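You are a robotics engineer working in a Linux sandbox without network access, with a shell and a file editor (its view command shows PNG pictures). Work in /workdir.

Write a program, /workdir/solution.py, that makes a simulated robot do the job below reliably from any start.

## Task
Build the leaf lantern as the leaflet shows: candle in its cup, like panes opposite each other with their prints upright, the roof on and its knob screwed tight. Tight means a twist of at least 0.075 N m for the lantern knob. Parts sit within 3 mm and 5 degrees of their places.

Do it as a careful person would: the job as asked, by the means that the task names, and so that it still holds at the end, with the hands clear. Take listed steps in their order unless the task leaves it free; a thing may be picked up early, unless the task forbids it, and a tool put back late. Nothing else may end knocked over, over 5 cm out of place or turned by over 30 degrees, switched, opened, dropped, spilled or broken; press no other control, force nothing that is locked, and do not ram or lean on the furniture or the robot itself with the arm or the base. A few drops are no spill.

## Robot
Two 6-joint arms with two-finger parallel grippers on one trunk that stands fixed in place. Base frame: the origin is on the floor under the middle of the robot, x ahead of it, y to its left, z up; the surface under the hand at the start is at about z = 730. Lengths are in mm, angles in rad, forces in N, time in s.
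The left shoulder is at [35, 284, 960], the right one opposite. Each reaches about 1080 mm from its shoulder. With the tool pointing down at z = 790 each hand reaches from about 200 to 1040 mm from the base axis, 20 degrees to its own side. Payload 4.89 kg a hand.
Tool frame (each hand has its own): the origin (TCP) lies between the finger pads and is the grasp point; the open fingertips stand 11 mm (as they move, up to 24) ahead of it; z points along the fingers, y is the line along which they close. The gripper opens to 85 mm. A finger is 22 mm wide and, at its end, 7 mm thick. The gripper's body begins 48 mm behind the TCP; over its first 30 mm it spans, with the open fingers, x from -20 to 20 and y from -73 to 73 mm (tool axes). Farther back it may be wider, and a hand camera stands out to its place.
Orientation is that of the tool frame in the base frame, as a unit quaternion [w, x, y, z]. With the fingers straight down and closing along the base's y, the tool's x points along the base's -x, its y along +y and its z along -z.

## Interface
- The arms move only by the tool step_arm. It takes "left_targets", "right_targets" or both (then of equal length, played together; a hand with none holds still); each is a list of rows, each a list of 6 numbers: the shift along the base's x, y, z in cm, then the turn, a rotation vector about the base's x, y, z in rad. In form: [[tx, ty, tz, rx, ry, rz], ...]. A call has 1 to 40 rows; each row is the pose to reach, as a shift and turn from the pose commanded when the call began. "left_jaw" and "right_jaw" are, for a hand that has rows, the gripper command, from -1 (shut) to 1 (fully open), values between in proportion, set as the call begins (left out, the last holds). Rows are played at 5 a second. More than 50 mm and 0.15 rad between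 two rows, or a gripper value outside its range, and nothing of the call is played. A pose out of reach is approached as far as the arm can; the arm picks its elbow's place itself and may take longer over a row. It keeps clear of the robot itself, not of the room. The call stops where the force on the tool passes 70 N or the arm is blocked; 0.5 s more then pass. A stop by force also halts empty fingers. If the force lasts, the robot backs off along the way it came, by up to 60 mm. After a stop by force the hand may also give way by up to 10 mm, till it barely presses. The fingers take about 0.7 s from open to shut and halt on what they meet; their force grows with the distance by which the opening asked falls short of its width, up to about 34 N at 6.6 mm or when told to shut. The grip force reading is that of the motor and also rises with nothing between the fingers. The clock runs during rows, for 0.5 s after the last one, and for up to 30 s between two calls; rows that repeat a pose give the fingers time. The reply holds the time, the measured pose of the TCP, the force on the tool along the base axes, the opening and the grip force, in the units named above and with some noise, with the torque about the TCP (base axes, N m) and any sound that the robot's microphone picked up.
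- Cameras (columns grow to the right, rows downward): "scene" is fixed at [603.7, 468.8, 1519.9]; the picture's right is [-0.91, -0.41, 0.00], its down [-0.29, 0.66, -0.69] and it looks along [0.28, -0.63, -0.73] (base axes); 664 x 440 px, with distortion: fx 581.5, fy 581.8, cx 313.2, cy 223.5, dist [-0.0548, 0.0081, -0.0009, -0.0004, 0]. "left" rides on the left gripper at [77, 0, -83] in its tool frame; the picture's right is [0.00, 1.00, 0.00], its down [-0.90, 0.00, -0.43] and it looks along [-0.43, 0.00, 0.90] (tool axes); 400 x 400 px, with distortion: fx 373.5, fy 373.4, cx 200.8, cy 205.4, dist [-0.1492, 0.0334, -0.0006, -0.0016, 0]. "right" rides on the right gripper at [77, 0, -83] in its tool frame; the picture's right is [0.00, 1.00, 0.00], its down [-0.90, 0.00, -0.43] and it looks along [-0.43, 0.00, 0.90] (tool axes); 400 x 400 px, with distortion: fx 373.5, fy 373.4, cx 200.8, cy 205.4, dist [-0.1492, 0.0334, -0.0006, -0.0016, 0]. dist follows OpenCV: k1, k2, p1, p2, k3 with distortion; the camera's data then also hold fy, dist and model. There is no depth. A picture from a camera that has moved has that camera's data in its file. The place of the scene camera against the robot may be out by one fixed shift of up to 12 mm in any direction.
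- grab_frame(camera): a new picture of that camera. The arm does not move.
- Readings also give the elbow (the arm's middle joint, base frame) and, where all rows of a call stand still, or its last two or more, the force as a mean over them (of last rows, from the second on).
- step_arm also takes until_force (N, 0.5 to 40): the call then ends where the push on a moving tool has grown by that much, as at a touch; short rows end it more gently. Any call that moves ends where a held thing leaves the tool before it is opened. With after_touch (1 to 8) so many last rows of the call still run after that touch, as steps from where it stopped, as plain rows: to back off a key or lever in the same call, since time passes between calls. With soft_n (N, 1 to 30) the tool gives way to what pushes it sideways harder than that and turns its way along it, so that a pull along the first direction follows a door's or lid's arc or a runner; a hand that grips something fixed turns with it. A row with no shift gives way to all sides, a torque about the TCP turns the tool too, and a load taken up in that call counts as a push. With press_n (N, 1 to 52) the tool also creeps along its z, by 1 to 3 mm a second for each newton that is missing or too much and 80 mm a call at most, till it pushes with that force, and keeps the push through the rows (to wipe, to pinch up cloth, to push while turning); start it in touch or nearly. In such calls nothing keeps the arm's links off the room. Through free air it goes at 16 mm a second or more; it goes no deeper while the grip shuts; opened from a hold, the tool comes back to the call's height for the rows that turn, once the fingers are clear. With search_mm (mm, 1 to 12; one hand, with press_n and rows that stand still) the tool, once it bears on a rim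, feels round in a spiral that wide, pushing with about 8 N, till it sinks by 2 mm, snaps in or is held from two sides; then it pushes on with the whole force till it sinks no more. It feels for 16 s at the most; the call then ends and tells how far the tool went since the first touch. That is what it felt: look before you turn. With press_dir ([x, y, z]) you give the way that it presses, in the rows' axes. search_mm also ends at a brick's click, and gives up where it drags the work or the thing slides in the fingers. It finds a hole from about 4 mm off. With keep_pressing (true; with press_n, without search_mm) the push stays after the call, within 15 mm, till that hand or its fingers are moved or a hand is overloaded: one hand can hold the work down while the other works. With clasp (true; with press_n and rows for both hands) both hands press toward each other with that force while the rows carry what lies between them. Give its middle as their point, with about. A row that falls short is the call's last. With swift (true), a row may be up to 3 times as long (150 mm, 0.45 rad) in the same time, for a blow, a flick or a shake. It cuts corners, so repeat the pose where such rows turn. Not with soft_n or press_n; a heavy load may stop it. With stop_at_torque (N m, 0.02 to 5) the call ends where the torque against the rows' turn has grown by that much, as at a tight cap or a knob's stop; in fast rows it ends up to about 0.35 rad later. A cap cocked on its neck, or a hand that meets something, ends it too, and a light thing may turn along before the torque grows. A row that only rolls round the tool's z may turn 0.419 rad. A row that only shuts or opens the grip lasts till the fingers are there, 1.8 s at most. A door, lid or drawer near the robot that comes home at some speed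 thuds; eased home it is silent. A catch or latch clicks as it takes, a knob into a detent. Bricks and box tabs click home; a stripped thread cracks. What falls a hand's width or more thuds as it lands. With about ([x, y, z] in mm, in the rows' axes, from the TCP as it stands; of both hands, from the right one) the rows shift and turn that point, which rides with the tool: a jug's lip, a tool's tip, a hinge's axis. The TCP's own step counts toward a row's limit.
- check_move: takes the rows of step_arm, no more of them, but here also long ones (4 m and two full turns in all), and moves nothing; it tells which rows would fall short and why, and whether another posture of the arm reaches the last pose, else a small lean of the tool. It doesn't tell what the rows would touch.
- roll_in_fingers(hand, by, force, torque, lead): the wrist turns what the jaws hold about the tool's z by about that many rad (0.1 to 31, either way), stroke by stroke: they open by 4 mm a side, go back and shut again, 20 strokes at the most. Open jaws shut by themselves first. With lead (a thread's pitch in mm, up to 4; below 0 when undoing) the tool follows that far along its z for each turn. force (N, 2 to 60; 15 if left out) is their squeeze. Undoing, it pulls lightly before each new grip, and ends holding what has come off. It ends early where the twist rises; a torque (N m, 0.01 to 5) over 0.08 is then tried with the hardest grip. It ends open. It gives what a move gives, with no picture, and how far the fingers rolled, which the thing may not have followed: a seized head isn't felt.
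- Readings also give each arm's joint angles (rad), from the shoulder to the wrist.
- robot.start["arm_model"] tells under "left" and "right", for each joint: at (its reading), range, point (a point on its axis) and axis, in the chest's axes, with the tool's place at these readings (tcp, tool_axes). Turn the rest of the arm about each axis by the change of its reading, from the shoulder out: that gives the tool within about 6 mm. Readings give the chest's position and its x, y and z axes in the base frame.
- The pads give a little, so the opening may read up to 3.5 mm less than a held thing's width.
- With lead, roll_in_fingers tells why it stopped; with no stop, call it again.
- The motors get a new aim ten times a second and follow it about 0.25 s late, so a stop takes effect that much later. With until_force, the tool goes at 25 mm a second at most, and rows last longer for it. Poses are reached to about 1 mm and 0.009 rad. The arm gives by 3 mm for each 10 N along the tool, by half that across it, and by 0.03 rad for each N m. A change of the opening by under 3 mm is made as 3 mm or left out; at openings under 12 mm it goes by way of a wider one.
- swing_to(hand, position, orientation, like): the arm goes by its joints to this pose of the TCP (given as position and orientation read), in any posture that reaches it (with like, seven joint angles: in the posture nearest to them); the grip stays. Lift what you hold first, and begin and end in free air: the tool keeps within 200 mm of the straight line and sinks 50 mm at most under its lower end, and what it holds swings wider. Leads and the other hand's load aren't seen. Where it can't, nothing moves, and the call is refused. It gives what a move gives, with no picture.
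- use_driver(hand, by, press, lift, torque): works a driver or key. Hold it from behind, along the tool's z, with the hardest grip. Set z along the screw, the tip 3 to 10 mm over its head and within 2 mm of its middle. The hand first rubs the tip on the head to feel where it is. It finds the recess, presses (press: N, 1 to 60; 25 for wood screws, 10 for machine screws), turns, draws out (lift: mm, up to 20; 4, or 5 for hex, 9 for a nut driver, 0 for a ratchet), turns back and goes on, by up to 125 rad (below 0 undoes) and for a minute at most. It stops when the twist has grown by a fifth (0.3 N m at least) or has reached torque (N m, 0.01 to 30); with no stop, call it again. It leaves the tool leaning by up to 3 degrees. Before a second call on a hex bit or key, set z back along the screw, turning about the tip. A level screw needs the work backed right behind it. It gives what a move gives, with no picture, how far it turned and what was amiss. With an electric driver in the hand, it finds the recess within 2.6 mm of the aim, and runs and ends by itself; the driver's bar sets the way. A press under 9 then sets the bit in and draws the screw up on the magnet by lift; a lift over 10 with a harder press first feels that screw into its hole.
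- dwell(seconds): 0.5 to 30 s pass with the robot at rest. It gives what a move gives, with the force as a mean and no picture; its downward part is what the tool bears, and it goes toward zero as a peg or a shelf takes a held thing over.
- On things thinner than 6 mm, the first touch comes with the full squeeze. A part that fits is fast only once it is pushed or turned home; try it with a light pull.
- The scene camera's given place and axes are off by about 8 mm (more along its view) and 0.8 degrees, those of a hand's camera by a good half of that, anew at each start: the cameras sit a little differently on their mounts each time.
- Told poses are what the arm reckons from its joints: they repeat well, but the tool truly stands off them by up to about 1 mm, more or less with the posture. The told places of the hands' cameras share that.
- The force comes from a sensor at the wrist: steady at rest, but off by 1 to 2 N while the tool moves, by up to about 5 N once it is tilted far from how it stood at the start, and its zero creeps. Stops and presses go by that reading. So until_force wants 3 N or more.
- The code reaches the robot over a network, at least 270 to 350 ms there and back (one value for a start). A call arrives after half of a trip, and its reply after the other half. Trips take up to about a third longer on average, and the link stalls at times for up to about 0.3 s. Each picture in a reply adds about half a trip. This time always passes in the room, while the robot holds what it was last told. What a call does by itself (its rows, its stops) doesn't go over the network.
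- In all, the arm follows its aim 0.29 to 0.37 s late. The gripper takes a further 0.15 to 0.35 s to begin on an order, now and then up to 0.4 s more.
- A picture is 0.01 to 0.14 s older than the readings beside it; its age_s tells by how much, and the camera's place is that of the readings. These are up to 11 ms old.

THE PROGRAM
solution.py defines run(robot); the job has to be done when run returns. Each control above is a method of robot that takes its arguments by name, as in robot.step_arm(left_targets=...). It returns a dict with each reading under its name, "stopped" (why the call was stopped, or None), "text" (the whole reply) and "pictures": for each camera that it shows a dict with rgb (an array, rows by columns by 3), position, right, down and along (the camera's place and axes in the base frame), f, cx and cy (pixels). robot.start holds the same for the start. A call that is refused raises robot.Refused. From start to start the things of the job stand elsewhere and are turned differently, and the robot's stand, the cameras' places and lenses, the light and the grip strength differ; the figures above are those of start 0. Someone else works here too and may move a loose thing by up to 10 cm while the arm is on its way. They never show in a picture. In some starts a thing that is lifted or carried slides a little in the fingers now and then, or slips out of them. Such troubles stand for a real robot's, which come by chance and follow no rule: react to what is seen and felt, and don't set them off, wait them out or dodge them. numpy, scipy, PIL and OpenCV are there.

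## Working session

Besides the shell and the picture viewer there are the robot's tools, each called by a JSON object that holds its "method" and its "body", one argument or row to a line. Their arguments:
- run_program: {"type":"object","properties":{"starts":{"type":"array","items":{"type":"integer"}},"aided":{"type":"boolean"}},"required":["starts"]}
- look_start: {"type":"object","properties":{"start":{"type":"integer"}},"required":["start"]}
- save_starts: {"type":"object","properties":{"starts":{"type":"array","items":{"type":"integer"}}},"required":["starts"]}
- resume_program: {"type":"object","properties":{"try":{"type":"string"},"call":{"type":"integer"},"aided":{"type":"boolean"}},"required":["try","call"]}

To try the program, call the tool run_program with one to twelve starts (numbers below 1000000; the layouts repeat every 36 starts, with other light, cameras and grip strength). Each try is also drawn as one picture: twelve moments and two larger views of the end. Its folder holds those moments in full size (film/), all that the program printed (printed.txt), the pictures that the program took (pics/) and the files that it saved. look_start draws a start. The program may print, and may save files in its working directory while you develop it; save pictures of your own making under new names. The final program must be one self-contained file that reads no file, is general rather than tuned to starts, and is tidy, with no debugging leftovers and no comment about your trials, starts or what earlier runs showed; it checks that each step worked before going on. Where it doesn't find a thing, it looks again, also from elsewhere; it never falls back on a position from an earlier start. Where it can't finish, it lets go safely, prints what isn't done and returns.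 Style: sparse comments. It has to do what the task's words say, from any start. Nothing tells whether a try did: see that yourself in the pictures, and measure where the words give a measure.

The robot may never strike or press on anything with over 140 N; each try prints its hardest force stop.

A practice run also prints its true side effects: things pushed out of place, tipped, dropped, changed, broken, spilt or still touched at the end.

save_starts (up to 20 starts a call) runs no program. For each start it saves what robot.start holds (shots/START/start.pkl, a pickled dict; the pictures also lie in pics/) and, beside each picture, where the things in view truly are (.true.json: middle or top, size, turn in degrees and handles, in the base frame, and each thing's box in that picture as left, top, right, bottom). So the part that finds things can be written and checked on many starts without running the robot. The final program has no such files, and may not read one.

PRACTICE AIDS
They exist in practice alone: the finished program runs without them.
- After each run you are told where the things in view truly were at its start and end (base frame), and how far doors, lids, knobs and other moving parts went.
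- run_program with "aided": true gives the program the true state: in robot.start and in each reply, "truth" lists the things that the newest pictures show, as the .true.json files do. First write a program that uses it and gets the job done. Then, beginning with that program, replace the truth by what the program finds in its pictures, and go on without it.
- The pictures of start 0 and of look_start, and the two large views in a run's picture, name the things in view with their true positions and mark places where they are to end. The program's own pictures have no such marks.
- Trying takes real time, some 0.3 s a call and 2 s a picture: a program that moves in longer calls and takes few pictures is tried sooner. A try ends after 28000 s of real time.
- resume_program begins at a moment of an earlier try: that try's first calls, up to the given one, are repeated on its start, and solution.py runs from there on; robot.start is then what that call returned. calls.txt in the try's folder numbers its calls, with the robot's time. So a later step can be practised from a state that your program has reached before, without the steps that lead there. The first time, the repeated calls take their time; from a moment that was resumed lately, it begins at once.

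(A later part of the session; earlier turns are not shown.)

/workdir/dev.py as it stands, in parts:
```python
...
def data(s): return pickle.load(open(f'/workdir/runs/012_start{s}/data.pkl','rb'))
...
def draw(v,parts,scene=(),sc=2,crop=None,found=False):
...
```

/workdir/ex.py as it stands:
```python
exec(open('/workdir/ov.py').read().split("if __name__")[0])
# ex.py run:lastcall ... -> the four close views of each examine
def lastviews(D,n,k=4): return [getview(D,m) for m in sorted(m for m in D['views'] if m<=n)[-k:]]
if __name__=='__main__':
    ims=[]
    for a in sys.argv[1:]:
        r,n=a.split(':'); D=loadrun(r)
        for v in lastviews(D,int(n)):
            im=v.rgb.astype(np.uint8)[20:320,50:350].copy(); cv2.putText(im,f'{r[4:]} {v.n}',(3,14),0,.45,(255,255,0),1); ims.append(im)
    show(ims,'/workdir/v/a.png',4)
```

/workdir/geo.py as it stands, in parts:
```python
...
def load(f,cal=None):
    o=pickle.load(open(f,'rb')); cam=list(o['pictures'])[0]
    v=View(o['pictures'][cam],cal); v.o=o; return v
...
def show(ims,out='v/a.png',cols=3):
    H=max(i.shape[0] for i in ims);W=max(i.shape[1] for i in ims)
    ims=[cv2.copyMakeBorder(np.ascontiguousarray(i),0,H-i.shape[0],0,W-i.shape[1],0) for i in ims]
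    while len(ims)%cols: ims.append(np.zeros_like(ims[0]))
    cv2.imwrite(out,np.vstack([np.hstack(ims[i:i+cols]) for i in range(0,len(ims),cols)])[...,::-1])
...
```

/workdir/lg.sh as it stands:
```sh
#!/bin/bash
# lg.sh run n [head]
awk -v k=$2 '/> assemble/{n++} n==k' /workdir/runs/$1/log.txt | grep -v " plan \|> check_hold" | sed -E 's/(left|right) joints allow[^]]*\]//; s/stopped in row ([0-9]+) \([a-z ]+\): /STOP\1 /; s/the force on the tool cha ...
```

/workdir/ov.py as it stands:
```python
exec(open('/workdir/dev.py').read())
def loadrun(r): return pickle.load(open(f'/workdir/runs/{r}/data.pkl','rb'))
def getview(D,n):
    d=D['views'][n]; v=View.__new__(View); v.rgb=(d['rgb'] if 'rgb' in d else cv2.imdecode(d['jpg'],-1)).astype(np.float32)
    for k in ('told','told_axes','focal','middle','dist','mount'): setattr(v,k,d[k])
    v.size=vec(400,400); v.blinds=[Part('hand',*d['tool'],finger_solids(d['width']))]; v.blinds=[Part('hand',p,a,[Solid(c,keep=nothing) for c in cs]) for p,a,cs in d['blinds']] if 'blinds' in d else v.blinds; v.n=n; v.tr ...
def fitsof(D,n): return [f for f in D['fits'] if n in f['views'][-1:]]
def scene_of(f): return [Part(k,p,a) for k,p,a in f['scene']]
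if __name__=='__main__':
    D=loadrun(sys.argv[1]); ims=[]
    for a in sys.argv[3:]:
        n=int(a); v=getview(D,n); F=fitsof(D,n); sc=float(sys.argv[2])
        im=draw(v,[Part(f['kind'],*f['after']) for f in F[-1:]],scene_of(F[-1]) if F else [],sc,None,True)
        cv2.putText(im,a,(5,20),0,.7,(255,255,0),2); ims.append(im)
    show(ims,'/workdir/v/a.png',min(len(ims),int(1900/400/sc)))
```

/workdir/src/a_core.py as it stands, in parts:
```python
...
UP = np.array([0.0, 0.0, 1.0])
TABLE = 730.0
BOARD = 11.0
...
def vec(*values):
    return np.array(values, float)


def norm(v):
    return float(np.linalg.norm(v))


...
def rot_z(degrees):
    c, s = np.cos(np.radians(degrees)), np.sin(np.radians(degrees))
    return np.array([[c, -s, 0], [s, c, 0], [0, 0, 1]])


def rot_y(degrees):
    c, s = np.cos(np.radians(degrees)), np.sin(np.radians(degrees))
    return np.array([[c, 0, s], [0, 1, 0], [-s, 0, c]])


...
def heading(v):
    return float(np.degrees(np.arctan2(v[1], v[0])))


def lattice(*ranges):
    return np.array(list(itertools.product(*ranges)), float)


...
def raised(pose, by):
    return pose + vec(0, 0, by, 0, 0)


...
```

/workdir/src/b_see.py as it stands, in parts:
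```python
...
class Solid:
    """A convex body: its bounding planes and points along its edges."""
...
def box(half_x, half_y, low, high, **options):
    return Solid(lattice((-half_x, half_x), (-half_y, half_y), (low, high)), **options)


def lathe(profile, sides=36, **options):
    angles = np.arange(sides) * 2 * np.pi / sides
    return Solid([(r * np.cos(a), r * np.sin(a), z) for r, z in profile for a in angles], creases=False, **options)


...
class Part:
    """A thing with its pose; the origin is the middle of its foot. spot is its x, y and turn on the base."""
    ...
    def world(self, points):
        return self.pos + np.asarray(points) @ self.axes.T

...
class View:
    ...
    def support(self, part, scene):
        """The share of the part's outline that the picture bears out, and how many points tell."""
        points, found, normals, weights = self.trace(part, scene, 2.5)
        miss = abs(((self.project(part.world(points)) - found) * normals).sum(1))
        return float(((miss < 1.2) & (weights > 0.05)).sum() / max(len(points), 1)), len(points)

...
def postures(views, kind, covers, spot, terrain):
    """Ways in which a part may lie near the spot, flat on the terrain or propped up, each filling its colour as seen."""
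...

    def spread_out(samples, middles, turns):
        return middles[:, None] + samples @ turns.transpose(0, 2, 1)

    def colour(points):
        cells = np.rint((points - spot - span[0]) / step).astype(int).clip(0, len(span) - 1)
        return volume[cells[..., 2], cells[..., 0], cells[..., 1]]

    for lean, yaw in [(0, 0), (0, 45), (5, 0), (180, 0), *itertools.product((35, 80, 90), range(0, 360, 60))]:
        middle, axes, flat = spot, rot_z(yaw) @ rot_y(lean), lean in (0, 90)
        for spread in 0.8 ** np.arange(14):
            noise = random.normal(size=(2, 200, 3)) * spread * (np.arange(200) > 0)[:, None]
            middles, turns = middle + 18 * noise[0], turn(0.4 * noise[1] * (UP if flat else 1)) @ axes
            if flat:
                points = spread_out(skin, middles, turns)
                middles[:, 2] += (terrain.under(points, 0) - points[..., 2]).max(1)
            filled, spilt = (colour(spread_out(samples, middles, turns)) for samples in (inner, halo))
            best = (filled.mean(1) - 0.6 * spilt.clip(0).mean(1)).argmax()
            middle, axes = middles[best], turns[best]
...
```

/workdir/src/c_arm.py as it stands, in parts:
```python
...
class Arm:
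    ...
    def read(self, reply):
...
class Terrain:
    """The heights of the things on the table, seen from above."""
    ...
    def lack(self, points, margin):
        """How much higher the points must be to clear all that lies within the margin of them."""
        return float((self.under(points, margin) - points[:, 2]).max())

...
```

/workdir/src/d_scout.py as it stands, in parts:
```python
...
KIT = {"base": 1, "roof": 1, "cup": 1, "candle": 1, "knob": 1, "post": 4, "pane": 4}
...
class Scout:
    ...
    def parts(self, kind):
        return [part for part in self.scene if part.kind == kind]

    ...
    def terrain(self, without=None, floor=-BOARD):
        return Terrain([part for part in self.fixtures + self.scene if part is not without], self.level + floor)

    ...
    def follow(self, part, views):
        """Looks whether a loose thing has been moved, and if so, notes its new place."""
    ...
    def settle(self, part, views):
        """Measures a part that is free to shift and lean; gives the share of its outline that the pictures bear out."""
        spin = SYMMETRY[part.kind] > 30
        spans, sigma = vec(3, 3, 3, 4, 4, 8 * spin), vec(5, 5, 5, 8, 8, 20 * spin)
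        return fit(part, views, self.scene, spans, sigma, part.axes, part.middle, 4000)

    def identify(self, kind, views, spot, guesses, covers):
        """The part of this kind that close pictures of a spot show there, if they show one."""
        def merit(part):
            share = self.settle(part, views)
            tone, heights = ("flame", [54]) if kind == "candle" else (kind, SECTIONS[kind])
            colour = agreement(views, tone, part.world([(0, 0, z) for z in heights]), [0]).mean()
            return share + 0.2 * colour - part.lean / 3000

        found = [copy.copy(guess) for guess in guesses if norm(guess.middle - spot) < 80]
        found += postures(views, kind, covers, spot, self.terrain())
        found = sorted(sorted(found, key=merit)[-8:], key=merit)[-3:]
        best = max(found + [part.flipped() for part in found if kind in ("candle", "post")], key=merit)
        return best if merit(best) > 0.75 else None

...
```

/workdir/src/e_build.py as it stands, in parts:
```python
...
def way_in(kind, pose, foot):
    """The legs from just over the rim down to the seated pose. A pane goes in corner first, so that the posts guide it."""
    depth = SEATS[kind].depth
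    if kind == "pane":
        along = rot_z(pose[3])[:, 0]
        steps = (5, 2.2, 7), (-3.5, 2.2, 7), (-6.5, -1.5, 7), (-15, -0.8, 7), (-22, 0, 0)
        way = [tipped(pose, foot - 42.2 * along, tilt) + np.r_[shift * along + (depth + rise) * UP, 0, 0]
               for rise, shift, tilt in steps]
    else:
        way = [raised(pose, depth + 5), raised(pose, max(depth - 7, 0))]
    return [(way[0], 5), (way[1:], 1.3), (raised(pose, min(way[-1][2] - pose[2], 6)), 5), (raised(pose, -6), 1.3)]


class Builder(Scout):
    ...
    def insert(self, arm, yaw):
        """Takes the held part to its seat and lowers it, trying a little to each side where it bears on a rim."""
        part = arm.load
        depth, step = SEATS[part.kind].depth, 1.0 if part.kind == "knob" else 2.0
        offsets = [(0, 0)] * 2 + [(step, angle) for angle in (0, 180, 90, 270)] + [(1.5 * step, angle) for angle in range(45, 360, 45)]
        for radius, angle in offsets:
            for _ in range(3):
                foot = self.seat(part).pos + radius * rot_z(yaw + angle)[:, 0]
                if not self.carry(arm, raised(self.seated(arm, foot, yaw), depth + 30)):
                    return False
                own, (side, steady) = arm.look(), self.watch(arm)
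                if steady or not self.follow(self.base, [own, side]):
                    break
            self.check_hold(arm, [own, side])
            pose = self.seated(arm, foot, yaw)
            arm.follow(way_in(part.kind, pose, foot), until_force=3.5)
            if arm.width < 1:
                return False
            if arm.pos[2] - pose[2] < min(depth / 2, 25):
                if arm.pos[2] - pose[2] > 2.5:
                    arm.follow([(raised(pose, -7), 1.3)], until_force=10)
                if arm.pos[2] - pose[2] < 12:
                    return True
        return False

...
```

```bash
cd /workdir && cat > /tmp/e1.py <<'EOF'
import re,glob,sys,numpy as np
np.set_printoptions(precision=1,suppress=True,linewidth=200)
for r in sorted(sum([glob.glob(f'/workdir/runs/{a}*') for a in sys.argv[1:]],[])):
    L=open(r+'/log.txt').read().splitlines(); k=None; out=[]
    pos=lambda l: np.array(eval(re.search(r'(\[[-\d., ]+\]) F',l).group(1)))
    for i,l in enumerate(L):
        if l.startswith('> assemble'): k=re.search(r"'(\w+)@",l).group(1)
        if k=='pane' and l.startswith('> carry') and 'err' in L[i+2]:
            goal=eval(l[8:])[1]; e1=np.array(eval(L[i+2].strip()[4:]))
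            off=np.array(goal[:3])+e1[:3]-pos(L[i+1])
            js=[j for j in range(i,i+22) if 'until_force' in L[j]]
            if not js: continue
            lat=1 if abs(goal[3])<45 else 0
            t=[eval(re.search(r"off (\[.*?\])",x).group(1)) for x in L[i:i+8] if "TRUE" in x]
            out.append(f"{'xy'[lat]} e{e1[lat]:+.1f} {(pos(L[js[0]])+off-goal[:3])[lat]:+.1f} t{t[0][1] if t else 0:+.1f} z{pos(L[js[:2][-1]])[2]+off[2]-goal[2]+122:.0f}")
    print(r[-12:],off,' | '.join(out))
EOF
python3 /tmp/e1.py 021 022 023 024
```

```text
/021_start13 [-0.3  0.5  0.2] x e-0.5 -0.3 t-0.3 z-0 | x e+0.4 +0.1 t-0.0 z-0 | y e-0.3 +0.0 t-1.0 z-0 | y e-0.7 -0.6 t-0.6 z0
/021_start23 [ 0.  -0.5  0.3] x e-0.2 -0.5 t+0.2 z3 | x e-0.2 +0.2 t-0.1 z0 | y e+0.3 +0.2 t-0.1 z-0 | y e+0.3 -0.1 t+0.1 z0
s/021_start3 [ 0.4 -0.2  1.5] x e-0.4 +0.0 t-1.0 z-0 | x e-0.3 -0.1 t-0.4 z-0 | y e+0.2 +0.9 t-0.8 z6 | y e+0.6 +0.1 t+0.1 z0
s/021_start8 [-0.1  0.3  0.1] x e-0.0 -0.2 t+0.1 z22 | x e-0.4 +0.5 t+0.5 z15 | y e-0.0 -0.0 t-0.3 z-0 | y e-0.5 -0.6 t+0.2 z-0
s/022_start0 [-0.1  0.3  0.1] 
/022_start11 [-0.1  0.3  0.1] 
/022_start13 [-0.5  0.5  0.6] x e-0.1 +0.1 t+0.5 z-0 | x e+0.0 +0.2 t+0.3 z-0 | y e+0.1 +0.5 t-1.1 z0 | y e-0.3 -0.8 t-0.6 z1
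s/022_start2 [-0.5  0.4 -0.1] x e+0.2 -0.2 t+0.6 z-0 | x e-0.1 -0.3 t+0.8 z0 | y e-0.2 +0.3 t-0.4 z0 | y e+0.1 -0.6 t-0.8 z0
s/022_start4 [-0.5  0.4 -0.1] 
s/022_start5 [-0.2  0.  -0.9] x e+0.3 +0.1 t-0.0 z-0 | x e-0.0 -0.3 t-0.1 z0 | y e+0.2 +0.1 t-0.3 z1 | y e+0.7 +0.8 t-0.6 z-0
/023_start12 [-0.5  1.3 -0.1] x e+0.1 -0.4 t+0.6 z-0 | x e-0.3 +0.1 t-0.0 z-0 | y e+0.1 -0.2 t-0.6 z0 | y e+0.3 +0.1 t-1.6 z0
/023_start19 [-1.6 -0.7 -0.7] x e+0.6 -0.2 t-0.7 z-0 | x e+0.5 +0.7 t-0.4 z0 | y e+0.2 +0.3 t-0.0 z7 | y e+0.2 +0.5 t+0.9 z0 | y e+0.2 +0.7 t-0.3 z7 | y e-0.9 -0.6 t+0.7 z1
s/023_start2 [-0.7  0.4 -0.2] x e+0.5 -0.1 t+0.3 z-0 | x e-0.2 +0.1 t+0.0 z21 | y e-0.1 +0.3 t-0.4 z3 | y e-0.6 -0.3 t-1.0 z0
/023_start23 [ 0.  -0.8 -0.2] x e-0.1 -0.3 t+0.0 z12 | x e-0.2 -0.4 t-0.1 z-0 | y e+0.7 +0.7 t+0.7 z0 | y e+0.6 +0.9 t+0.6 z-0
/023_start25 [ 0.8 -1.  -0.3] x e-0.6 -0.2 t-0.1 z-0 | x e-0.0 +0.2 t-0.7 z0 | y e+0.2 +0.3 t+1.4 z0 | y e-0.4 -0.1 t+1.0 z0
/023_start26 [ 0.4 -1.  -0.2] x e+0.0 +0.4 t+0.8 z-0 | x e-0.6 -0.1 t+0.6 z-0 | y e-0.1 +0.4 t+2.0 z18 | y e-0.1 -0.4 t+0.9 z0 | y e+0.5 -0.0 t+1.4 z-0
s/024_start1 [ 0.3 -0.1 -0.4] x e-0.4 -0.2 t-0.6 z0 | x e-0.8 -0.3 t+0.5 z-0 | y e+0.2 +0.6 t+0.2 z-0 | y e+0.5 +1.1 t-0.3 z0
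/024_start11 [-1.4 -0.5 -0.1] x e-0.5 -0.8 t+0.7 z-0 | x e+0.0 +0.2 t+1.2 z1 | y e-0.0 +0.2 t+0.2 z-0 | y e+0.0 -0.2 t-0.1 z-0
/024_start13 [-0.7  0.4  0.4] x e-0.7 -0.3 t-0.1 z-0 | x e-0.5 -0.1 t+0.8 z0 | y e+0.8 +0.7 t-0.6 z-1 | y e-0.1 +0.3 t-0.9 z0
/024_start16 [-0.4  1.3  0. ] x e-0.5 -0.5 t+0.4 z0 | x e+0.4 +0.6 t+0.6 z0 | y e+0.2 -0.3 t-0.6 z10 | y e+0.1 +0.6 t-0.7 z7
/024_start21 [ 0.1  0.3 -0.9] x e-0.1 -0.6 t-0.2 z-0 | x e+0.4 +0.7 t+0.3 z0 | y e+0.4 +1.0 t-0.1 z0 | y e+0.4 +0.7 t+0.0 z-0
s/024_start4 [-0.3 -0.8  0.8] x e+0.3 +0.0 t+0.2 z0 | x e+0.1 -0.4 t+0.8 z0 | y e-0.1 -0.2 t+0.4 z0 | y e-0.2 -0.9 t+0.6 z-0
s/024_start8 [-0.3  0.3  0.4] x e+0.4 +0.6 t+0.7 z-0 | x e-0.4 -0.6 t-0.1 z5 | y e-0.0 -0.3 t-0.2 z-0 | y e-0.3 -0.0 t+0.1 z0
s/024_start9 [-1.1 -0.3 -0.9] x e+0.5 +0.2 t+0.7 z17 | x e+0.5 +0.4 t+1.4 z-0 | y e+0.2 +0.2 t+0.2 z0 | y e+0.1 +0.4 t+0.2 z0
```

```bash
cd /workdir && python3 - <<'EOF'
import re
p='src/e_build.py'; s=open(p).read()
s=s.replace("""            if arm.pos[2] - pose[2] < min(depth / 2, 25):
                if arm.pos[2] - pose[2] > 2.5:
                    arm.follow([(raised(pose, -7), 1.3)], until_force=10)
                if arm.pos[2] - pose[2] < 12:
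                    return True
""","""            if arm.pos[2] - pose[2] < min(depth / 2, 4.5):
                return True
""")
s=s.replace("steps = (5, 2.2, 7), (-3.5, 2.2, 7), (-6.5, -1.5, 7), (-15, -0.8, 7), (-22, 0, 0)","steps = (5, 0.9, 10), (-5, 0.9, 10), (-19, 0.3, 10), (-27, 0, 0)")
open(p,'w').write(s)
EOF
python3 ex.py 024_start4:494 024_start8:330 024_start11:366 024_start13:348; python3 - <<'EOF'
import pickle
for r,n in (('024_start4',494),('024_start8',330),('024_start11',366),('024_start13',348)):
    exec(open('/workdir/dev.py').read())
    D=pickle.load(open(f'/workdir/runs/{r}/data.pkl','rb')); m=max(k for k in D['views'] if k<=n+1)
    print([t for t in D['views'][m]['truth'] if 'knob' in t['name']])
EOF
```

```text
[{'name': 'lantern knob', 'centre': [916.0, -66.0, 755.0], 'size': [25.0, 25.0, 28.0], 'yaw': -156.0, 'tilt': 180, 'foot_top_z': [741.0, 769.0]}]
[{'name': 'lantern knob', 'centre': [974.0, 19.0, 755.0], 'size': [25.0, 25.0, 28.0], 'yaw': -64.0, 'tilt': 150, 'foot_top_z': [734.0, 776.0]}]
[{'name': 'lantern knob', 'centre': [948.0, 43.0, 755.0], 'size': [25.0, 25.0, 28.0], 'yaw': 44.0, 'tilt': 150, 'foot_top_z': [735.0, 776.0]}]
[{'name': 'lantern knob', 'centre': [1032.0, -5.0, 744.0], 'size': [25.0, 25.0, 28.0], 'yaw': -67.0, 'tilt': 0, 'foot_top_z': [730.0, 758.0]}]
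```

View /workdir/v/a.png

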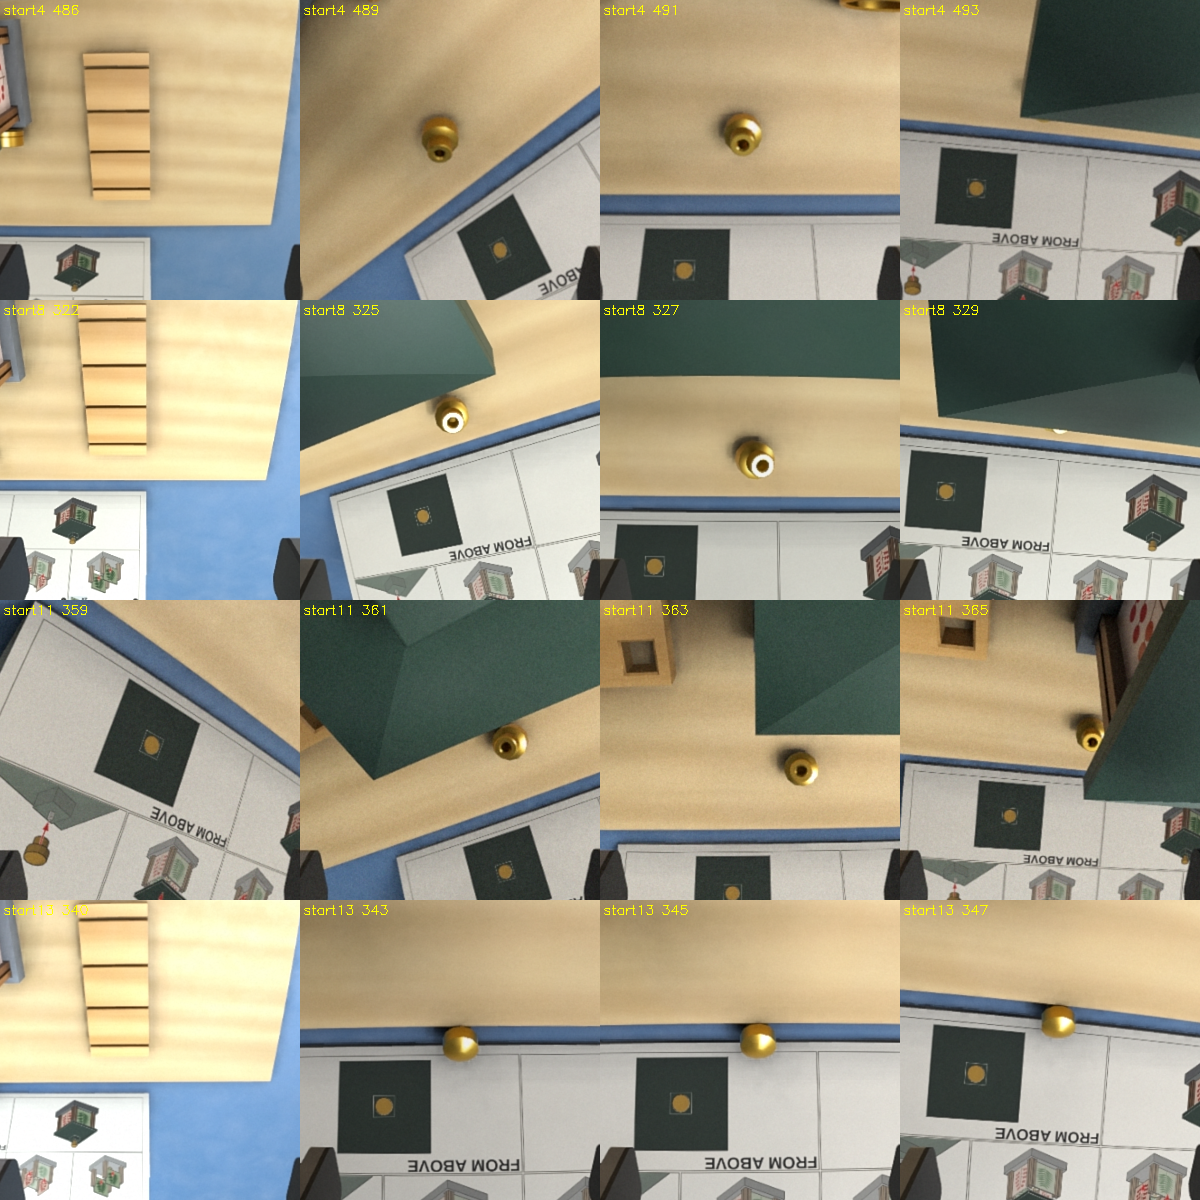

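```bash
cd /workdir && ./lg.sh 024_start4 1 2000 170 | grep -v "    err\|fit cup v \[[0-9]*, [0-9]*, [0-9]*, [0-9]*\]" | grep -A13 "< identify" | head -48; ./lg.sh 024_start9 1 2000 170 | grep -v "    err\|fit cup v \[[0-9]*, [0-9]*, [0-9]*, [0-9]*\]" | grep -A13 "< identify" | head -48
```

```text
< identify cup@[828.9, 11.2, 769.1]lean113
< find_again None
> pick ['cup@[828.9, 11.2, 769.1]lean113']
  #63 t158 r n12 {'right_jaw': 1.0} [492.7, -275.4, 1111.7] F [-0.7, -1.0, -0.8] T [0.22, -0.12, 0.07] w 85.2 
  #64 t163 l n18 {'left_jaw': 0.46} [818.2, 11.3, 850.6] F [0.2, 0.3, 0.1] T [-0.08, 0.03, 0.0] w 62.3 
  #65 pic left
    fit cup v [65] share 0.88 pos [828.56, 11.21, 769.05] moved [-0.29, -0.01, -0.0] rot [-0.0, 0.0, 0.0] yaw 20.8 lean [-52.7, -0.2]
  #66 t168 l n15 {'until_force': 8} [817.6, 12.0, 800.8] F [0.1, 0.3, -0.2] T [-0.05, 0.03, 0.02] w 62.3 
  #67 pic left
    fit cup v [67] share 0.92 pos [828.37, 11.35, 769.05] moved [-0.19, 0.14, 0.0] rot [0.0, 0.0, -0.0] yaw 20.8 lean [-52.7, -0.2]
  #68 t170 l n4 {'left_jaw': -1.0} [820.7, 13.4, 812.9] F [1.4, 2.5, 13.0] T [0.16, -0.13, 0.02] w 0.0 
  #69 t174 l n4 {'left_jaw': 0.46} [820.7, 13.9, 813.2] F [0.7, -0.2, -0.2] T [0.03, 0.13, 0.0] w 62.0 
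  #70 t176 l n7  [817.6, 12.0, 840.6] F [0.3, 0.5, 0.1] T [-0.04, 0.04, -0.01] w 62.0 
< pick None
--
< identify cup@[813.3, 10.3, 762.7]lean76
< find_again None
> pick ['cup@[813.3, 10.3, 762.7]lean76']
  #89 t228 l n15 {'left_jaw': 1.0} [492.5, 225.2, 1110.5] F [-2.0, -0.7, -0.1] T [0.14, -0.19, 0.2] w 85.2 
  #90 t233 r n20 {'right_jaw': 0.46} [824.9, 10.9, 845.3] F [-0.3, 0.2, -0.0] T [0.0, -0.05, -0.01] w 62.3 
  #91 pic right
    fit cup v [91] share 0.69 pos [813.58, 10.0, 762.68] moved [0.31, -0.29, -0.0] rot [0.0, 0.0, -0.0] yaw 68.5 lean [55.5, 4.0]
  #92 t238 r n14 {'until_force': 8} [826.4, 10.8, 796.7] F [-0.5, -0.0, 0.1] T [-0.01, -0.07, 0.0] w 62.3 
  #93 pic right
    fit cup v [93] share 0.89 pos [813.73, 10.3, 762.68] moved [0.15, 0.3, -0.0] rot [0.0, -0.0, -0.0] yaw 68.5 lean [55.5, 4.0]
  #94 t241 r n4 {'right_jaw': -1.0} [826.6, 10.8, 797.6] F [0.0, 0.2, 1.3] T [-0.01, -0.13, 0.01] w 41.5 
  #95 t243 r n4 {'right_jaw': 0.46} [826.6, 10.6, 796.7] F [-0.2, 0.0, 0.3] T [-0.01, -0.05, 0.0] w 62.0 
  #96 t245 r n7  [826.2, 10.7, 836.5] F [-0.4, -0.0, -0.1] T [0.02, -0.05, -0.02] w 62.0 
< pick None
--
< identify cup@[812.9, 10.0, 762.5]lean77
< find_again None
> pick ['cup@[812.9, 10.0, 762.5]lean77']
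  #115 t295 l n15 {'left_jaw': 1.0} [492.8, 224.3, 1110.7] F [-1.7, -0.6, 0.1] T [0.18, -0.09, 0.13] w 85.2 
  #116 t300 r n20 {'right_jaw': 0.46} [824.8, 10.7, 847.3] F [-0.2, 0.1, -0.1] T [0.01, -0.06, -0.01] w 62.0 
  #117 pic right
    fit cup v [117] share 0.87 pos [813.3, 9.77, 762.48] moved [0.4, -0.22, -0.0] rot [0.0, 0.0, -0.0] yaw -60.4 lean [55.8, 3.2]
  #118 t305 r n15 {'until_force': 8} [826.2, 10.2, 796.4] F [-0.2, -0.2, -0.0] T [0.03, -0.02, -0.01] w 62.0 
  #119 pic right
    fit cup v [119] share 0.88 pos [813.55, 9.7, 762.48] moved [0.24, -0.07, 0.0] rot [0.0, 0.0, 0.0] yaw -60.4 lean [55.8, 3.2]
  #120 t308 r n4 {'right_jaw': -1.0} [826.3, 10.1, 797.6] F [0.3, -0.4, 1.8] T [-0.08, -0.18, 0.0] w 41.5 
  #121 t311 r n4 {'right_jaw': 0.46} [826.2, 10.3, 796.1] F [-0.6, -0.2, 0.6] T [0.01, -0.15, -0.01] w 62.0 
  #122 t313 r n7  [826.0, 10.1, 836.1] F [-0.8, -0.4, -0.1] T [0.07, -0.1, -0.03] w 62.0 
< pick None
--
< identify cup@[813.3, 9.9, 762.2]lean77
< find_again None
> pick ['cup@[813.3, 9.9, 762.2]lean77']
< identify cup@[829.5, 119.4, 771.1]lean132
< find_again None
> pick ['cup@[829.5, 119.4, 771.1]lean132']
  #67 t170 r n13 {'right_jaw': 1.0} [491.4, -174.1, 1110.8] F [0.1, -0.9, 1.9] T [0.04, 0.14, 0.06] w 85.1 
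  #68 t175 l n19 {'left_jaw': 0.46} [794.8, 117.8, 851.7] F [0.5, 2.2, -0.8] T [-0.27, 0.0, -0.16] w 61.9 
  #69 pic left
    fit cup v [69] share 0.96 pos [829.47, 119.63, 771.1] moved [-0.07, 0.22, 0.0] rot [0.0, 0.0, -0.0] yaw 47.0 lean [-42.9, -0.4]
  #70 t180 l n15 {'until_force': 8} [795.1, 119.0, 800.8] F [0.4, 1.6, -0.6] T [-0.17, -0.04, -0.08] w 61.9 
  #71 pic left
    fit cup v [71] share 0.80 pos [829.74, 119.46, 771.1] moved [0.27, -0.18, 0.0] rot [0.0, -0.0, -0.0] yaw 47.0 lean [-42.9, -0.4]
  #72 t183 l n4 {'left_jaw': -1.0} [794.5, 118.7, 802.7] F [-0.3, 1.4, 1.9] T [-0.1, -0.06, -0.05] w 0.0 
  #73 t186 l n4 {'left_jaw': 0.46} [794.4, 118.7, 802.7] F [0.6, 1.2, -0.5] T [-0.13, 0.02, -0.06] w 61.9 
  #74 t188 l n7  [795.3, 118.7, 840.8] F [0.1, 1.3, -0.9] T [-0.09, -0.15, -0.07] w 61.9 
< pick None
--
< identify cup@[829.9, 124.5, 771.0]lean132
< find_again None
> pick ['cup@[829.9, 124.5, 771.0]lean132']
  #93 t238 r n13 {'right_jaw': 1.0} [490.6, -174.8, 1111.1] F [-0.3, -0.7, 1.8] T [0.06, 0.08, 0.05] w 85.1 
  #94 t243 l n19 {'left_jaw': 0.46} [795.0, 123.2, 850.2] F [0.0, 2.2, -1.0] T [-0.22, -0.11, -0.14] w 61.9 
  #95 pic left
    fit cup v [95] share 0.91 pos [829.78, 124.41, 771.0] moved [-0.15, -0.09, -0.0] rot [0.0, 0.0, -0.0] yaw 46.7 lean [-42.4, -0.7]
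  #96 t248 l n14 {'until_force': 8} [795.6, 122.1, 801.1] F [0.4, 1.1, -0.8] T [-0.12, -0.03, -0.05] w 61.9 
  #97 pic left
    fit cup v [97] share 0.80 pos [830.51, 124.57, 771.0] moved [0.73, 0.16, 0.0] rot [0.0, -0.0, -0.0] yaw 46.7 lean [-42.4, -0.7]
  #98 t251 l n4 {'left_jaw': -1.0} [795.3, 122.0, 801.8] F [-0.3, 1.5, 0.6] T [-0.17, -0.13, -0.09] w 0.0 
  #99 t254 l n4 {'left_jaw': 0.46} [795.7, 122.4, 800.7] F [-0.5, 1.4, 0.0] T [-0.17, -0.16, -0.12] w 62.3 
  #100 t256 l n7  [795.7, 122.4, 840.9] F [-0.1, 1.0, -1.2] T [-0.08, -0.12, -0.06] w 62.3 
< pick None
--
< identify cup@[814.4, 137.6, 758.0]lean50
< find_again None
> pick ['cup@[814.4, 137.6, 758.0]lean50']
  #119 t306 r n13 {'right_jaw': 1.0} [491.9, -173.7, 1111.1] F [-0.4, -0.2, 1.8] T [-0.02, 0.05, -0.02] w 85.1 
  #120 t311 l n20 {'left_jaw': 0.46} [830.0, 141.0, 834.4] F [-0.9, -0.1, -0.3] T [-0.06, -0.08, 0.0] w 62.3 
  #121 pic left
    fit cup v [121] share 0.99 pos [814.48, 137.6, 758.0] moved [0.07, 0.04, -0.0] rot [-0.0, 0.0, 0.0] yaw -112.0 lean [43.3, 8.4]
  #122 t315 l n15 {'until_force': 8} [829.0, 140.2, 784.3] F [-0.7, 0.2, 0.2] T [-0.07, -0.1, 0.0] w 62.3 
  #123 pic left
    fit cup v [123] share 0.97 pos [814.78, 137.5, 758.0] moved [0.3, -0.1, -0.0] rot [-0.0, 0.0, 0.0] yaw -112.0 lean [43.3, 8.4]
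  #124 t318 l n4 {'left_jaw': -1.0} [829.1, 140.3, 784.2] F [-0.6, 0.4, 0.4] T [-0.06, -0.12, 0.0] w 46.4 
  #125 pic left
    TRUE lantern cup off [0.4, 0.1, 0.5] tilt 50 mine 50.4 yaw -6.0
    fit cup v [125] share 0.97 pos [814.9, 137.24, 757.97] moved [0.06, -0.05, 0.01] rot [-0.01, 0.06, 0.04] yaw -111.9 lean [43.4, 8.4]
```

```bash
cd /workdir && cat cases.py; cat /tmp/c4.py; grep -n "knob" src/b_see.py
```

```text
exec(open('/workdir/ov.py').read().split("if __name__")[0])
import re
class Rb: start=pickle.load(open('/workdir/shots/3/start.pkl','rb'))
def parse_part(s):
    k,r=s.split('@'); return Part(k,eval(r.split('lean')[0]))
def cases(pat,kinds=None):
    for r in sorted(glob.glob(f'/workdir/runs/{pat}*')):
        L=open(r+'/log.txt').read().splitlines(); D=None
        for i,l in enumerate(L):
            if l.startswith('> find_again'): lost=parse_part(eval(l[13:])[0]); first=True; far=[]
            if 'first' in dir() and first and ' pic ' in l: far.append(int(l.split()[0][1:]))
            if l.startswith('> examine'):
                kind,spot,gs=eval(l[10:])[:3]
                if kinds and kind not in kinds: continue
                D=D or loadrun(r.split('/')[-1])
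                ns=[int(m.split()[0][1:]) for m in L[i:i+40] if ' pic ' in m][:4]
                F=[f for f in D['fits'] if f['views']==ns]
                if not F: continue
                b=Builder(Rb); b.scene=scene_of(F[0]); b.base=b.parts('base')[0]; b.level=b.base.pos[2]; bx,by=b.base.pos[:2]
                slab=Solid(lattice((bx-90,bx+230),(by-410,by+410),(-11,0)),keep=nothing)
                b.board=np.float32(slab.corners[[0,2,6,4],None,:2])
                b.fixtures=[Part('board',b.level*UP,solids=[slab])]+[Part("leaflet", (bx+230 + 20 * step + 100, 0, TABLE),solids=[box(100, 800, 0, 43 * step, keep=nothing)]) for step in range(1, 8)]
                views=[getview(D,n) for n in ns]
                guesses=[Part(kind,*f['before']) for f in D['fits'] if f['views']==far[-4:] and f['kind']==kind][-2:] if first else guesses
                T=[t for t in (views[1].truth or []) if kind in t['name'] and all(norm(t['centre']-p.middle)>6 for p in b.parts(kind))]
                yield dict(name=f"{r.split('/')[-1][0:3]}_{r.split('start')[-1]}:{ns[-1]}",b=b,kind=kind,spot=np.array(spot),guesses=guesses,views=views,truth=T[0] if T else None,lost=lost,first=first,far=[getview(D,n) for n in far[-4:]])
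                first=False
exec(open('/workdir/cases.py').read())
from multiprocessing import Pool
def one(pat):
  for c in cases(pat):
    if sys.argv[2:] and c['name'] not in sys.argv[2:]: continue
    b=c['b']; t=c['truth']; k=c['kind']; covers=[o for o in b.scene if o.kind in KIT and o is not b.base]
    t0=time.time(); p=b.identify(k,c['views'],c['spot'],c['guesses'],covers)
    print(c['name'],k,'spot off',round(norm(c['spot']-t['centre'])),'tilt',t['tilt'],'->',p and ((p.middle-t['centre']).round(1),round(p.lean),round(heading(p.axes[:,2])),round(b.settle(p,c['views']),2), k=='candle' and [round(agreement(c['views'], "flame", q.world([(0, 0, 54)]), [0]).item(),2) for q in (p,p.flipped())]),round(time.time()-t0),flush=True)
with Pool(2) as P: P.map(one,[r.split('/')[-1] for r in glob.glob(f'/workdir/runs/{sys.argv[1]}*')],1)
76:    "knob": [lathe([(12.4, 12), (12.5, 22.5), (6.9, 26.4)], 12, spacing=1.5), lathe([(7.8, 0), (7.9, 12)], 24, spacing=1.5)],
79:TINTS = {"cup": GOLD, "knob": GOLD}
85:    "knob": ((0.05, -0.55, -0.15), (0.20, 0.25, 0.9)),
91:LOOKALIKES = {"cup": "knob", "knob": "cup", "candle": "pane", "pane": "candle", "post": "pane"}
92:SECTIONS = {"base": [25], "roof": [9], "cup": [15], "knob": [18], "candle": [46], "post": [25, 45, 65, 85, 105],
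94:SYMMETRY = {"base": 90, "roof": 90, "cup": 0, "knob": 30, "candle": 0, "post": 90, "pane": 180}
```

```bash
cd /workdir && cat > /tmp/k1.py <<'EOF'
exec(open('/workdir/ov.py').read().split("if __name__")[0])
ims=[]
for r in ('023_start12','023_start23','023_start25'):
    D=loadrun(r); F=[f for f in D['fits'] if f['kind']=='knob']
    for f in (F[-1],F[-3],[f for f in F if len(f['views'])==2][0]):
        v=getview(D,f['views'][-1]); p=Part('knob',*f['after'])
        ims.append(draw(v,[p],[],10,200))
show(ims,'/workdir/v/a.png',3)
EOF
python3 /tmp/k1.py
```

```text
(no output)
```

View /workdir/v/a.png

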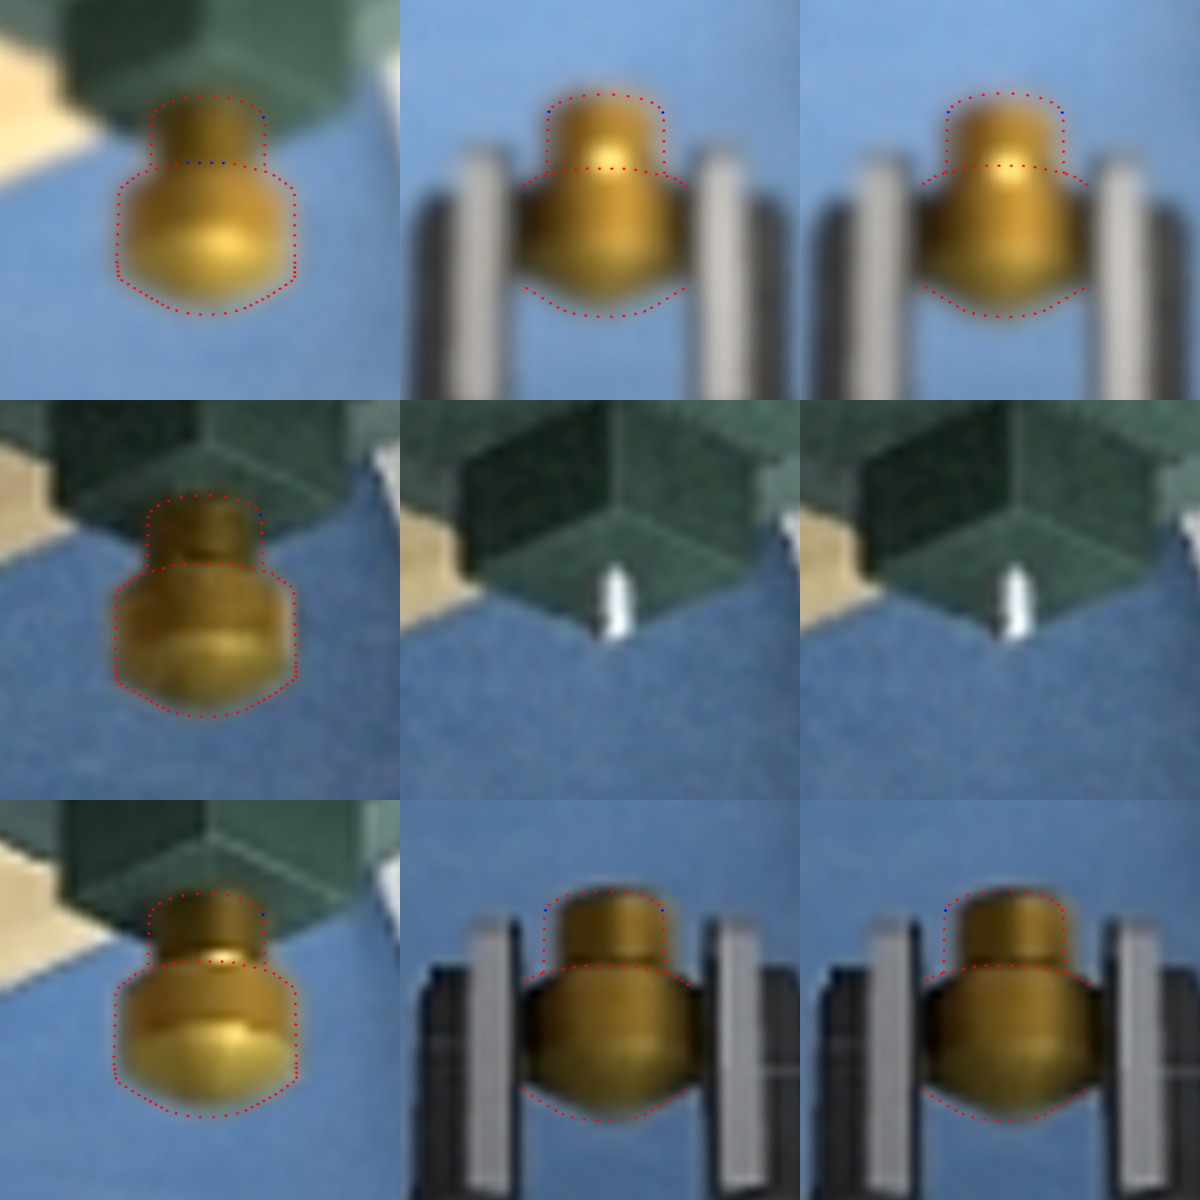

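```bash
cd /workdir && python3 - <<'EOF'
p='src/b_see.py'; s=open(p).read()
s=s.replace("""    "knob": [lathe([(12.4, 12), (12.5, 22.5), (6.9, 26.4)], 12, spacing=1.5), lathe([(7.8, 0), (7.9, 12)], 24, spacing=1.5)],
""","""    "knob": [lathe([(12.4, 12), (12.5, 22.5), (6.9, 26.4), (2.5, 28)], 12, spacing=1.5),
             lathe([(7.8, 0), (7.9, 12)], 24, spacing=1.5)],
""")
s=s.replace("""    for lean, yaw in [(0, 0), (0, 45), (5, 0), (180, 0), *itertools.product((35, 80, 90), range(0, 360, 60))]:
        middle, axes, flat = spot, rot_z(yaw) @ rot_y(lean), lean in (0, 90)
""","""    leans = (35, 90, 150 if kind == "knob" else 80)
    for lean, yaw in [(0, 0), (0, 45), (5, 0), (180, 0), *itertools.product(leans, range(0, 360, 60))]:
        middle, axes, flat = spot, rot_z(yaw) @ rot_y(lean), lean in (0, 90, 150, 180)
""")
open(p,'w').write(s)
p='src/d_scout.py'; s=open(p).read()
s=s.replace("""        def merit(part):
            share = self.settle(part, views)
""","""        terrain, ground = self.terrain(), Terrain(self.fixtures[:1], self.level - BOARD)

        def merit(part):
            share = self.settle(part, views)
            corners = part.world(part.corners)
            unsupported = max(ground.lack(corners, 0), -terrain.lack(corners, 25))
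""")
s=s.replace("return share + 0.2 * colour - part.lean / 3000","return share + 0.2 * colour - part.lean / 1500 - 0.05 * np.clip(unsupported - 1.5, 0, 5)")
s=s.replace("found += postures(views, kind, covers, spot, self.terrain())","found += postures(views, kind, covers, spot, terrain)")
open(p,'w').write(s)
EOF
cat > cases.py <<'EOF'
exec(open('/workdir/ov.py').read().split("if __name__")[0])
import re
class Rb: start=pickle.load(open('/workdir/shots/3/start.pkl','rb'))
def parse_part(s):
    k,r=s.split('@'); return Part(k,eval(r.split('lean')[0]))
def cases(pat,kinds=None):
    for r in sorted(glob.glob(f'/workdir/runs/{pat}')):
        L=open(r+'/log.txt').read().splitlines(); D=None
        for i,l in enumerate(L):
            if l.startswith('> find_again'): lost=parse_part(eval(l[13:])[0]); first=True; far=[]
            if 'first' in dir() and first and ' pic ' in l: far.append(int(l.split()[0][1:]))
            if l.startswith('> examine') or l.startswith('> identify'):
                if l[2]=='e':
                    kind,spot,gs=eval(l[10:])[:3]; ns=[int(m.split()[0][1:]) for m in L[i:i+40] if ' pic ' in m][:4]
                else:
                    kind,_,spot=eval(l[11:])[:3]; ns=[int(m.split()[0][1:]) for m in L[max(i-40,0):i] if ' pic ' in m][-4:]
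                    if first: far=far[:-4]
                if kinds and kind not in kinds: continue
                D=D or loadrun(r.split('/')[-1])
                F=[f for f in D['fits'] if f['views']==ns]
                if not F: continue
                b=Builder(Rb); b.scene=scene_of(F[0]); b.base=b.parts('base')[0]; b.level=b.base.pos[2]; bx,by=b.base.pos[:2]
                slab=Solid(lattice((bx-90,bx+230),(by-410,by+410),(-11,0)),keep=nothing)
                b.board=np.float32(slab.corners[[0,2,6,4],None,:2])
                b.fixtures=[Part('board',b.level*UP,solids=[slab])]+[Part("leaflet", (bx+230 + 20 * step + 100, 0, TABLE),solids=[box(100, 800, 0, 43 * step, keep=nothing)]) for step in range(1, 8)]
                views=[getview(D,n) for n in ns]
                guesses=[Part(kind,*f['before']) for f in D['fits'] if f['views']==far[-4:] and f['kind']==kind][-2:] if first else guesses
                T=[t for v in views for t in (v.truth or []) if kind in t['name'] and all(norm(t['centre']-p.middle)>6 for p in b.parts(kind))]
                yield dict(name=f"{r.split('/')[-1][0:3]}_{r.split('start')[-1]}:{ns[-1]}",b=b,kind=kind,spot=np.array(spot),guesses=guesses,views=views,truth=T[0] if T else None,lost=lost,first=first,far=[getview(D,n) for n in far[-4:]])
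                first=False
EOF
cat > /tmp/c4.py <<'EOF'
exec(open('/workdir/cases.py').read())
from multiprocessing import Pool
def one(pat):
  for c in cases(pat,sys.argv[2].split(',')):
    if sys.argv[3:] and c['name'] not in sys.argv[3:]: continue
    b=c['b']; t=c['truth']; k=c['kind']; covers=[o for o in b.scene if o.kind in KIT and o is not b.base]
    t0=time.time(); p=b.identify(k,c['views'],c['spot'],c['guesses'],covers)
    if not t: print(c['name'],k,'not in view ->',p and p.pos); continue
    print(c['name'],k,'spot off',round(norm(c['spot']-t['centre'])),'tilt',t['tilt'],'->',p and ((p.middle-t['centre']).round(1),round(p.lean),round(heading(p.axes[:,2])),round(b.settle(p,c['views']),2)),round(time.time()-t0),flush=True)
with Pool(2) as P: P.map(one,[r.split('/')[-1] for r in glob.glob(f'/workdir/runs/{sys.argv[1]}*')],1)
EOF
OMP_NUM_THREADS=1 timeout 570 python3 /tmp/c4.py "02[234]" knob,cup
```

```text
024_11:67 cup spot off 1 tilt 0 -> (array([-0.5,  0.3, -0.9]), 1, 79, 0.96) 6
022_4:62 cup spot off 1 tilt 0 -> (array([-0.6, -0.7,  0.8]), 1, 35, 0.99) 7
024_11:341 knob spot off 16 tilt 150 -> None 6
022_5:66 cup spot off 11 tilt 0 -> (array([-0.4, -0.2, -0.7]), 1, 46, 0.98) 7
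024_11:350 knob spot off 238 tilt 150 -> None 7
022_5:376 knob spot off 2 tilt 0 -> (array([ 0.7,  0.2, -0.7]), 1, -138, 0.95) 7
024_11:359 knob spot off 132 tilt 150 -> None 6
024_16:66 cup spot off 8 tilt 0 -> (array([-0.9, -0.7, -0.3]), 3, 82, 0.92) 6
024_11:367 knob spot off 42 tilt 150 -> None 7
024_4:62 cup spot off 3 tilt 66 -> (array([-0.6, -0.8,  0.1]), 113, -180, 0.9) 7
024_8:66 cup spot off 1 tilt 0 -> (array([-0.5,  0.3,  0.8]), 2, 41, 0.96) 7
024_4:88 cup spot off 5 tilt 77 -> (array([-0.8,  0. ,  1.1]), 76, 4, 0.86) 7
024_8:331 knob spot off 15 tilt 150 -> None 7
024_4:114 cup spot off 1 tilt 77 -> (array([-1.1, -0.4,  0.8]), 77, 3, 0.83) 7
024_21:67 cup spot off 0 tilt 0 -> (array([ 0.3,  0.6, -0.5]), 1, 108, 0.95) 7
024_4:140 cup spot off 1 tilt 77 -> (array([-0.7, -0.8,  0.5]), 77, 2, 0.83) 7
024_21:303 knob spot off 11 tilt 0 -> (array([ 0.2,  0.7, -0. ]), 1, -120, 0.94) 7
024_4:166 cup spot off 1 tilt 77 -> (array([-0.1, -0.1,  0.8]), 77, 0, 0.81) 7
024_9:66 cup spot off 6 tilt 48 -> (array([-0.9, -0.7, -0.5]), 49, 0, 0.96) 7
024_4:192 cup spot off 1 tilt 77 -> (array([-0.5,  0. ,  0.9]), 77, 1, 0.85) 7
024_9:92 cup spot off 6 tilt 48 -> (array([-0.6, -0.6, -0.9]), 132, -179, 0.94) 7
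024_4:218 cup spot off 1 tilt 77 -> (array([-0.3, -0.2,  1.1]), 76, -1, 0.83) 7
024_9:118 cup spot off 6 tilt 50 -> (array([-0.8, -0.9, -0.5]), 50, 11, 0.96) 7
024_4:244 cup spot off 1 tilt 77 -> (array([-0.3, -0.2,  0.7]), 77, -2, 0.83) 7
024_9:420 knob spot off 2 tilt 0 -> (array([-1.2, -0.3, -0.3]), 1, -62, 0.95) 7
024_4:495 knob spot off 4 tilt 180 -> None 7
022_13:68 cup spot off 1 tilt 0 -> (array([ 0.1,  0.6, -0. ]), 1, 108, 0.95) 6
023_2:246 knob spot off 4 tilt 0 -> (array([-1.2,  0.8, -0.3]), 1, -101, 0.88) 7
024_1:62 cup spot off 0 tilt 0 -> (array([ 0.3, -0.3, -0.5]), 1, 29, 0.99) 7
022_2:67 cup spot off 1 tilt 0 -> (array([-1.1,  0.7, -0.4]), 2, 79, 0.93) 6
024_1:332 knob spot off 2 tilt 0 -> (array([0.2, 0.3, 0.1]), 1, 135, 0.91) 7
022_2:416 knob spot off 2 tilt 0 -> (array([-1.3,  0.4, -0.3]), 2, -135, 0.87) 7
022_11:66 cup spot off 2 tilt 0 -> (array([-0.8, -0.1, -0.8]), 1, 41, 0.99) 7
022_0:62 cup spot off 1 tilt 0 -> (array([ 0.5,  0.1, -0.4]), 2, 19, 0.97) 7
024_13:67 cup spot off 1 tilt 0 -> (array([-0.1,  0.9,  0.2]), 1, 108, 0.93) 6
024_13:349 knob spot off 5 tilt 0 -> (array([0.1, 0.4, 0.5]), 0, -58, 0.72) 7
```

```bash
cd /workdir && cat > /tmp/k2.py <<'EOF'
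exec(open('/workdir/cases.py').read())
ims=[]
for r,nm in (('024_start4','024_4:495'),('024_start8','024_8:331'),('024_start11','024_11:341'),('024_start11','024_11:367')):
  for c in cases(r,['knob']):
    if c['name']!=nm: continue
    b=c['b']; t=c['truth']; best=None
    for yaw in range(0,360,30):
        p=Part('knob',vec(0,0,0),rot_z(yaw)@rot_y(t['tilt'])); p.pos=t['centre']-p.middle
        b.settle(p,c['views']); q=b.settle(p,c['views'])
        if not best or q>best[0]: best=q,p
    q,p=best; print(nm,q,p.middle-t['centre'],p.lean,[tuple(np.round(v.support(p,b.scene),2)) for v in c['views']])
    ims+=[draw(v,[p],b.scene,7,200,True) for v in c['views']]
show(ims,'/workdir/v/a.png',4)
EOF
python3 /tmp/k2.py
```

```text
024_4:495 0.75 [-0.38 -0.58  0.64] 179.35481862326338 [(np.float64(0.76), np.float64(91.0)), (np.float64(0.77), np.float64(92.0)), (np.float64(1.0), np.float64(6.0)), (np.float64(0.7), np.float64(91.0))]
024_8:331 0.708904109589041 [-0.16  1.31  0.14] 141.36385279586258 [(np.float64(0.63), np.float64(102.0)), (np.float64(0.6), np.float64(91.0)), (np.float64(0.5), np.float64(6.0)), (np.float64(0.91), np.float64(93.0))]
024_11:341 0.7135416666666666 [-1.39  0.24 -0.99] 151.61548027194232 [(np.float64(0.83), np.float64(18.0)), (np.float64(0.61), np.float64(83.0)), (np.float64(0.0), np.float64(0.0)), (np.float64(0.78), np.float64(91.0))]
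024_11:367 0.7960339943342776 [-1.13  0.56 -1.15] 146.28824190410725 [(np.float64(0.65), np.float64(102.0)), (np.float64(0.87), np.float64(102.0)), (np.float64(0.84), np.float64(58.0)), (np.float64(0.85), np.float64(91.0))]
```

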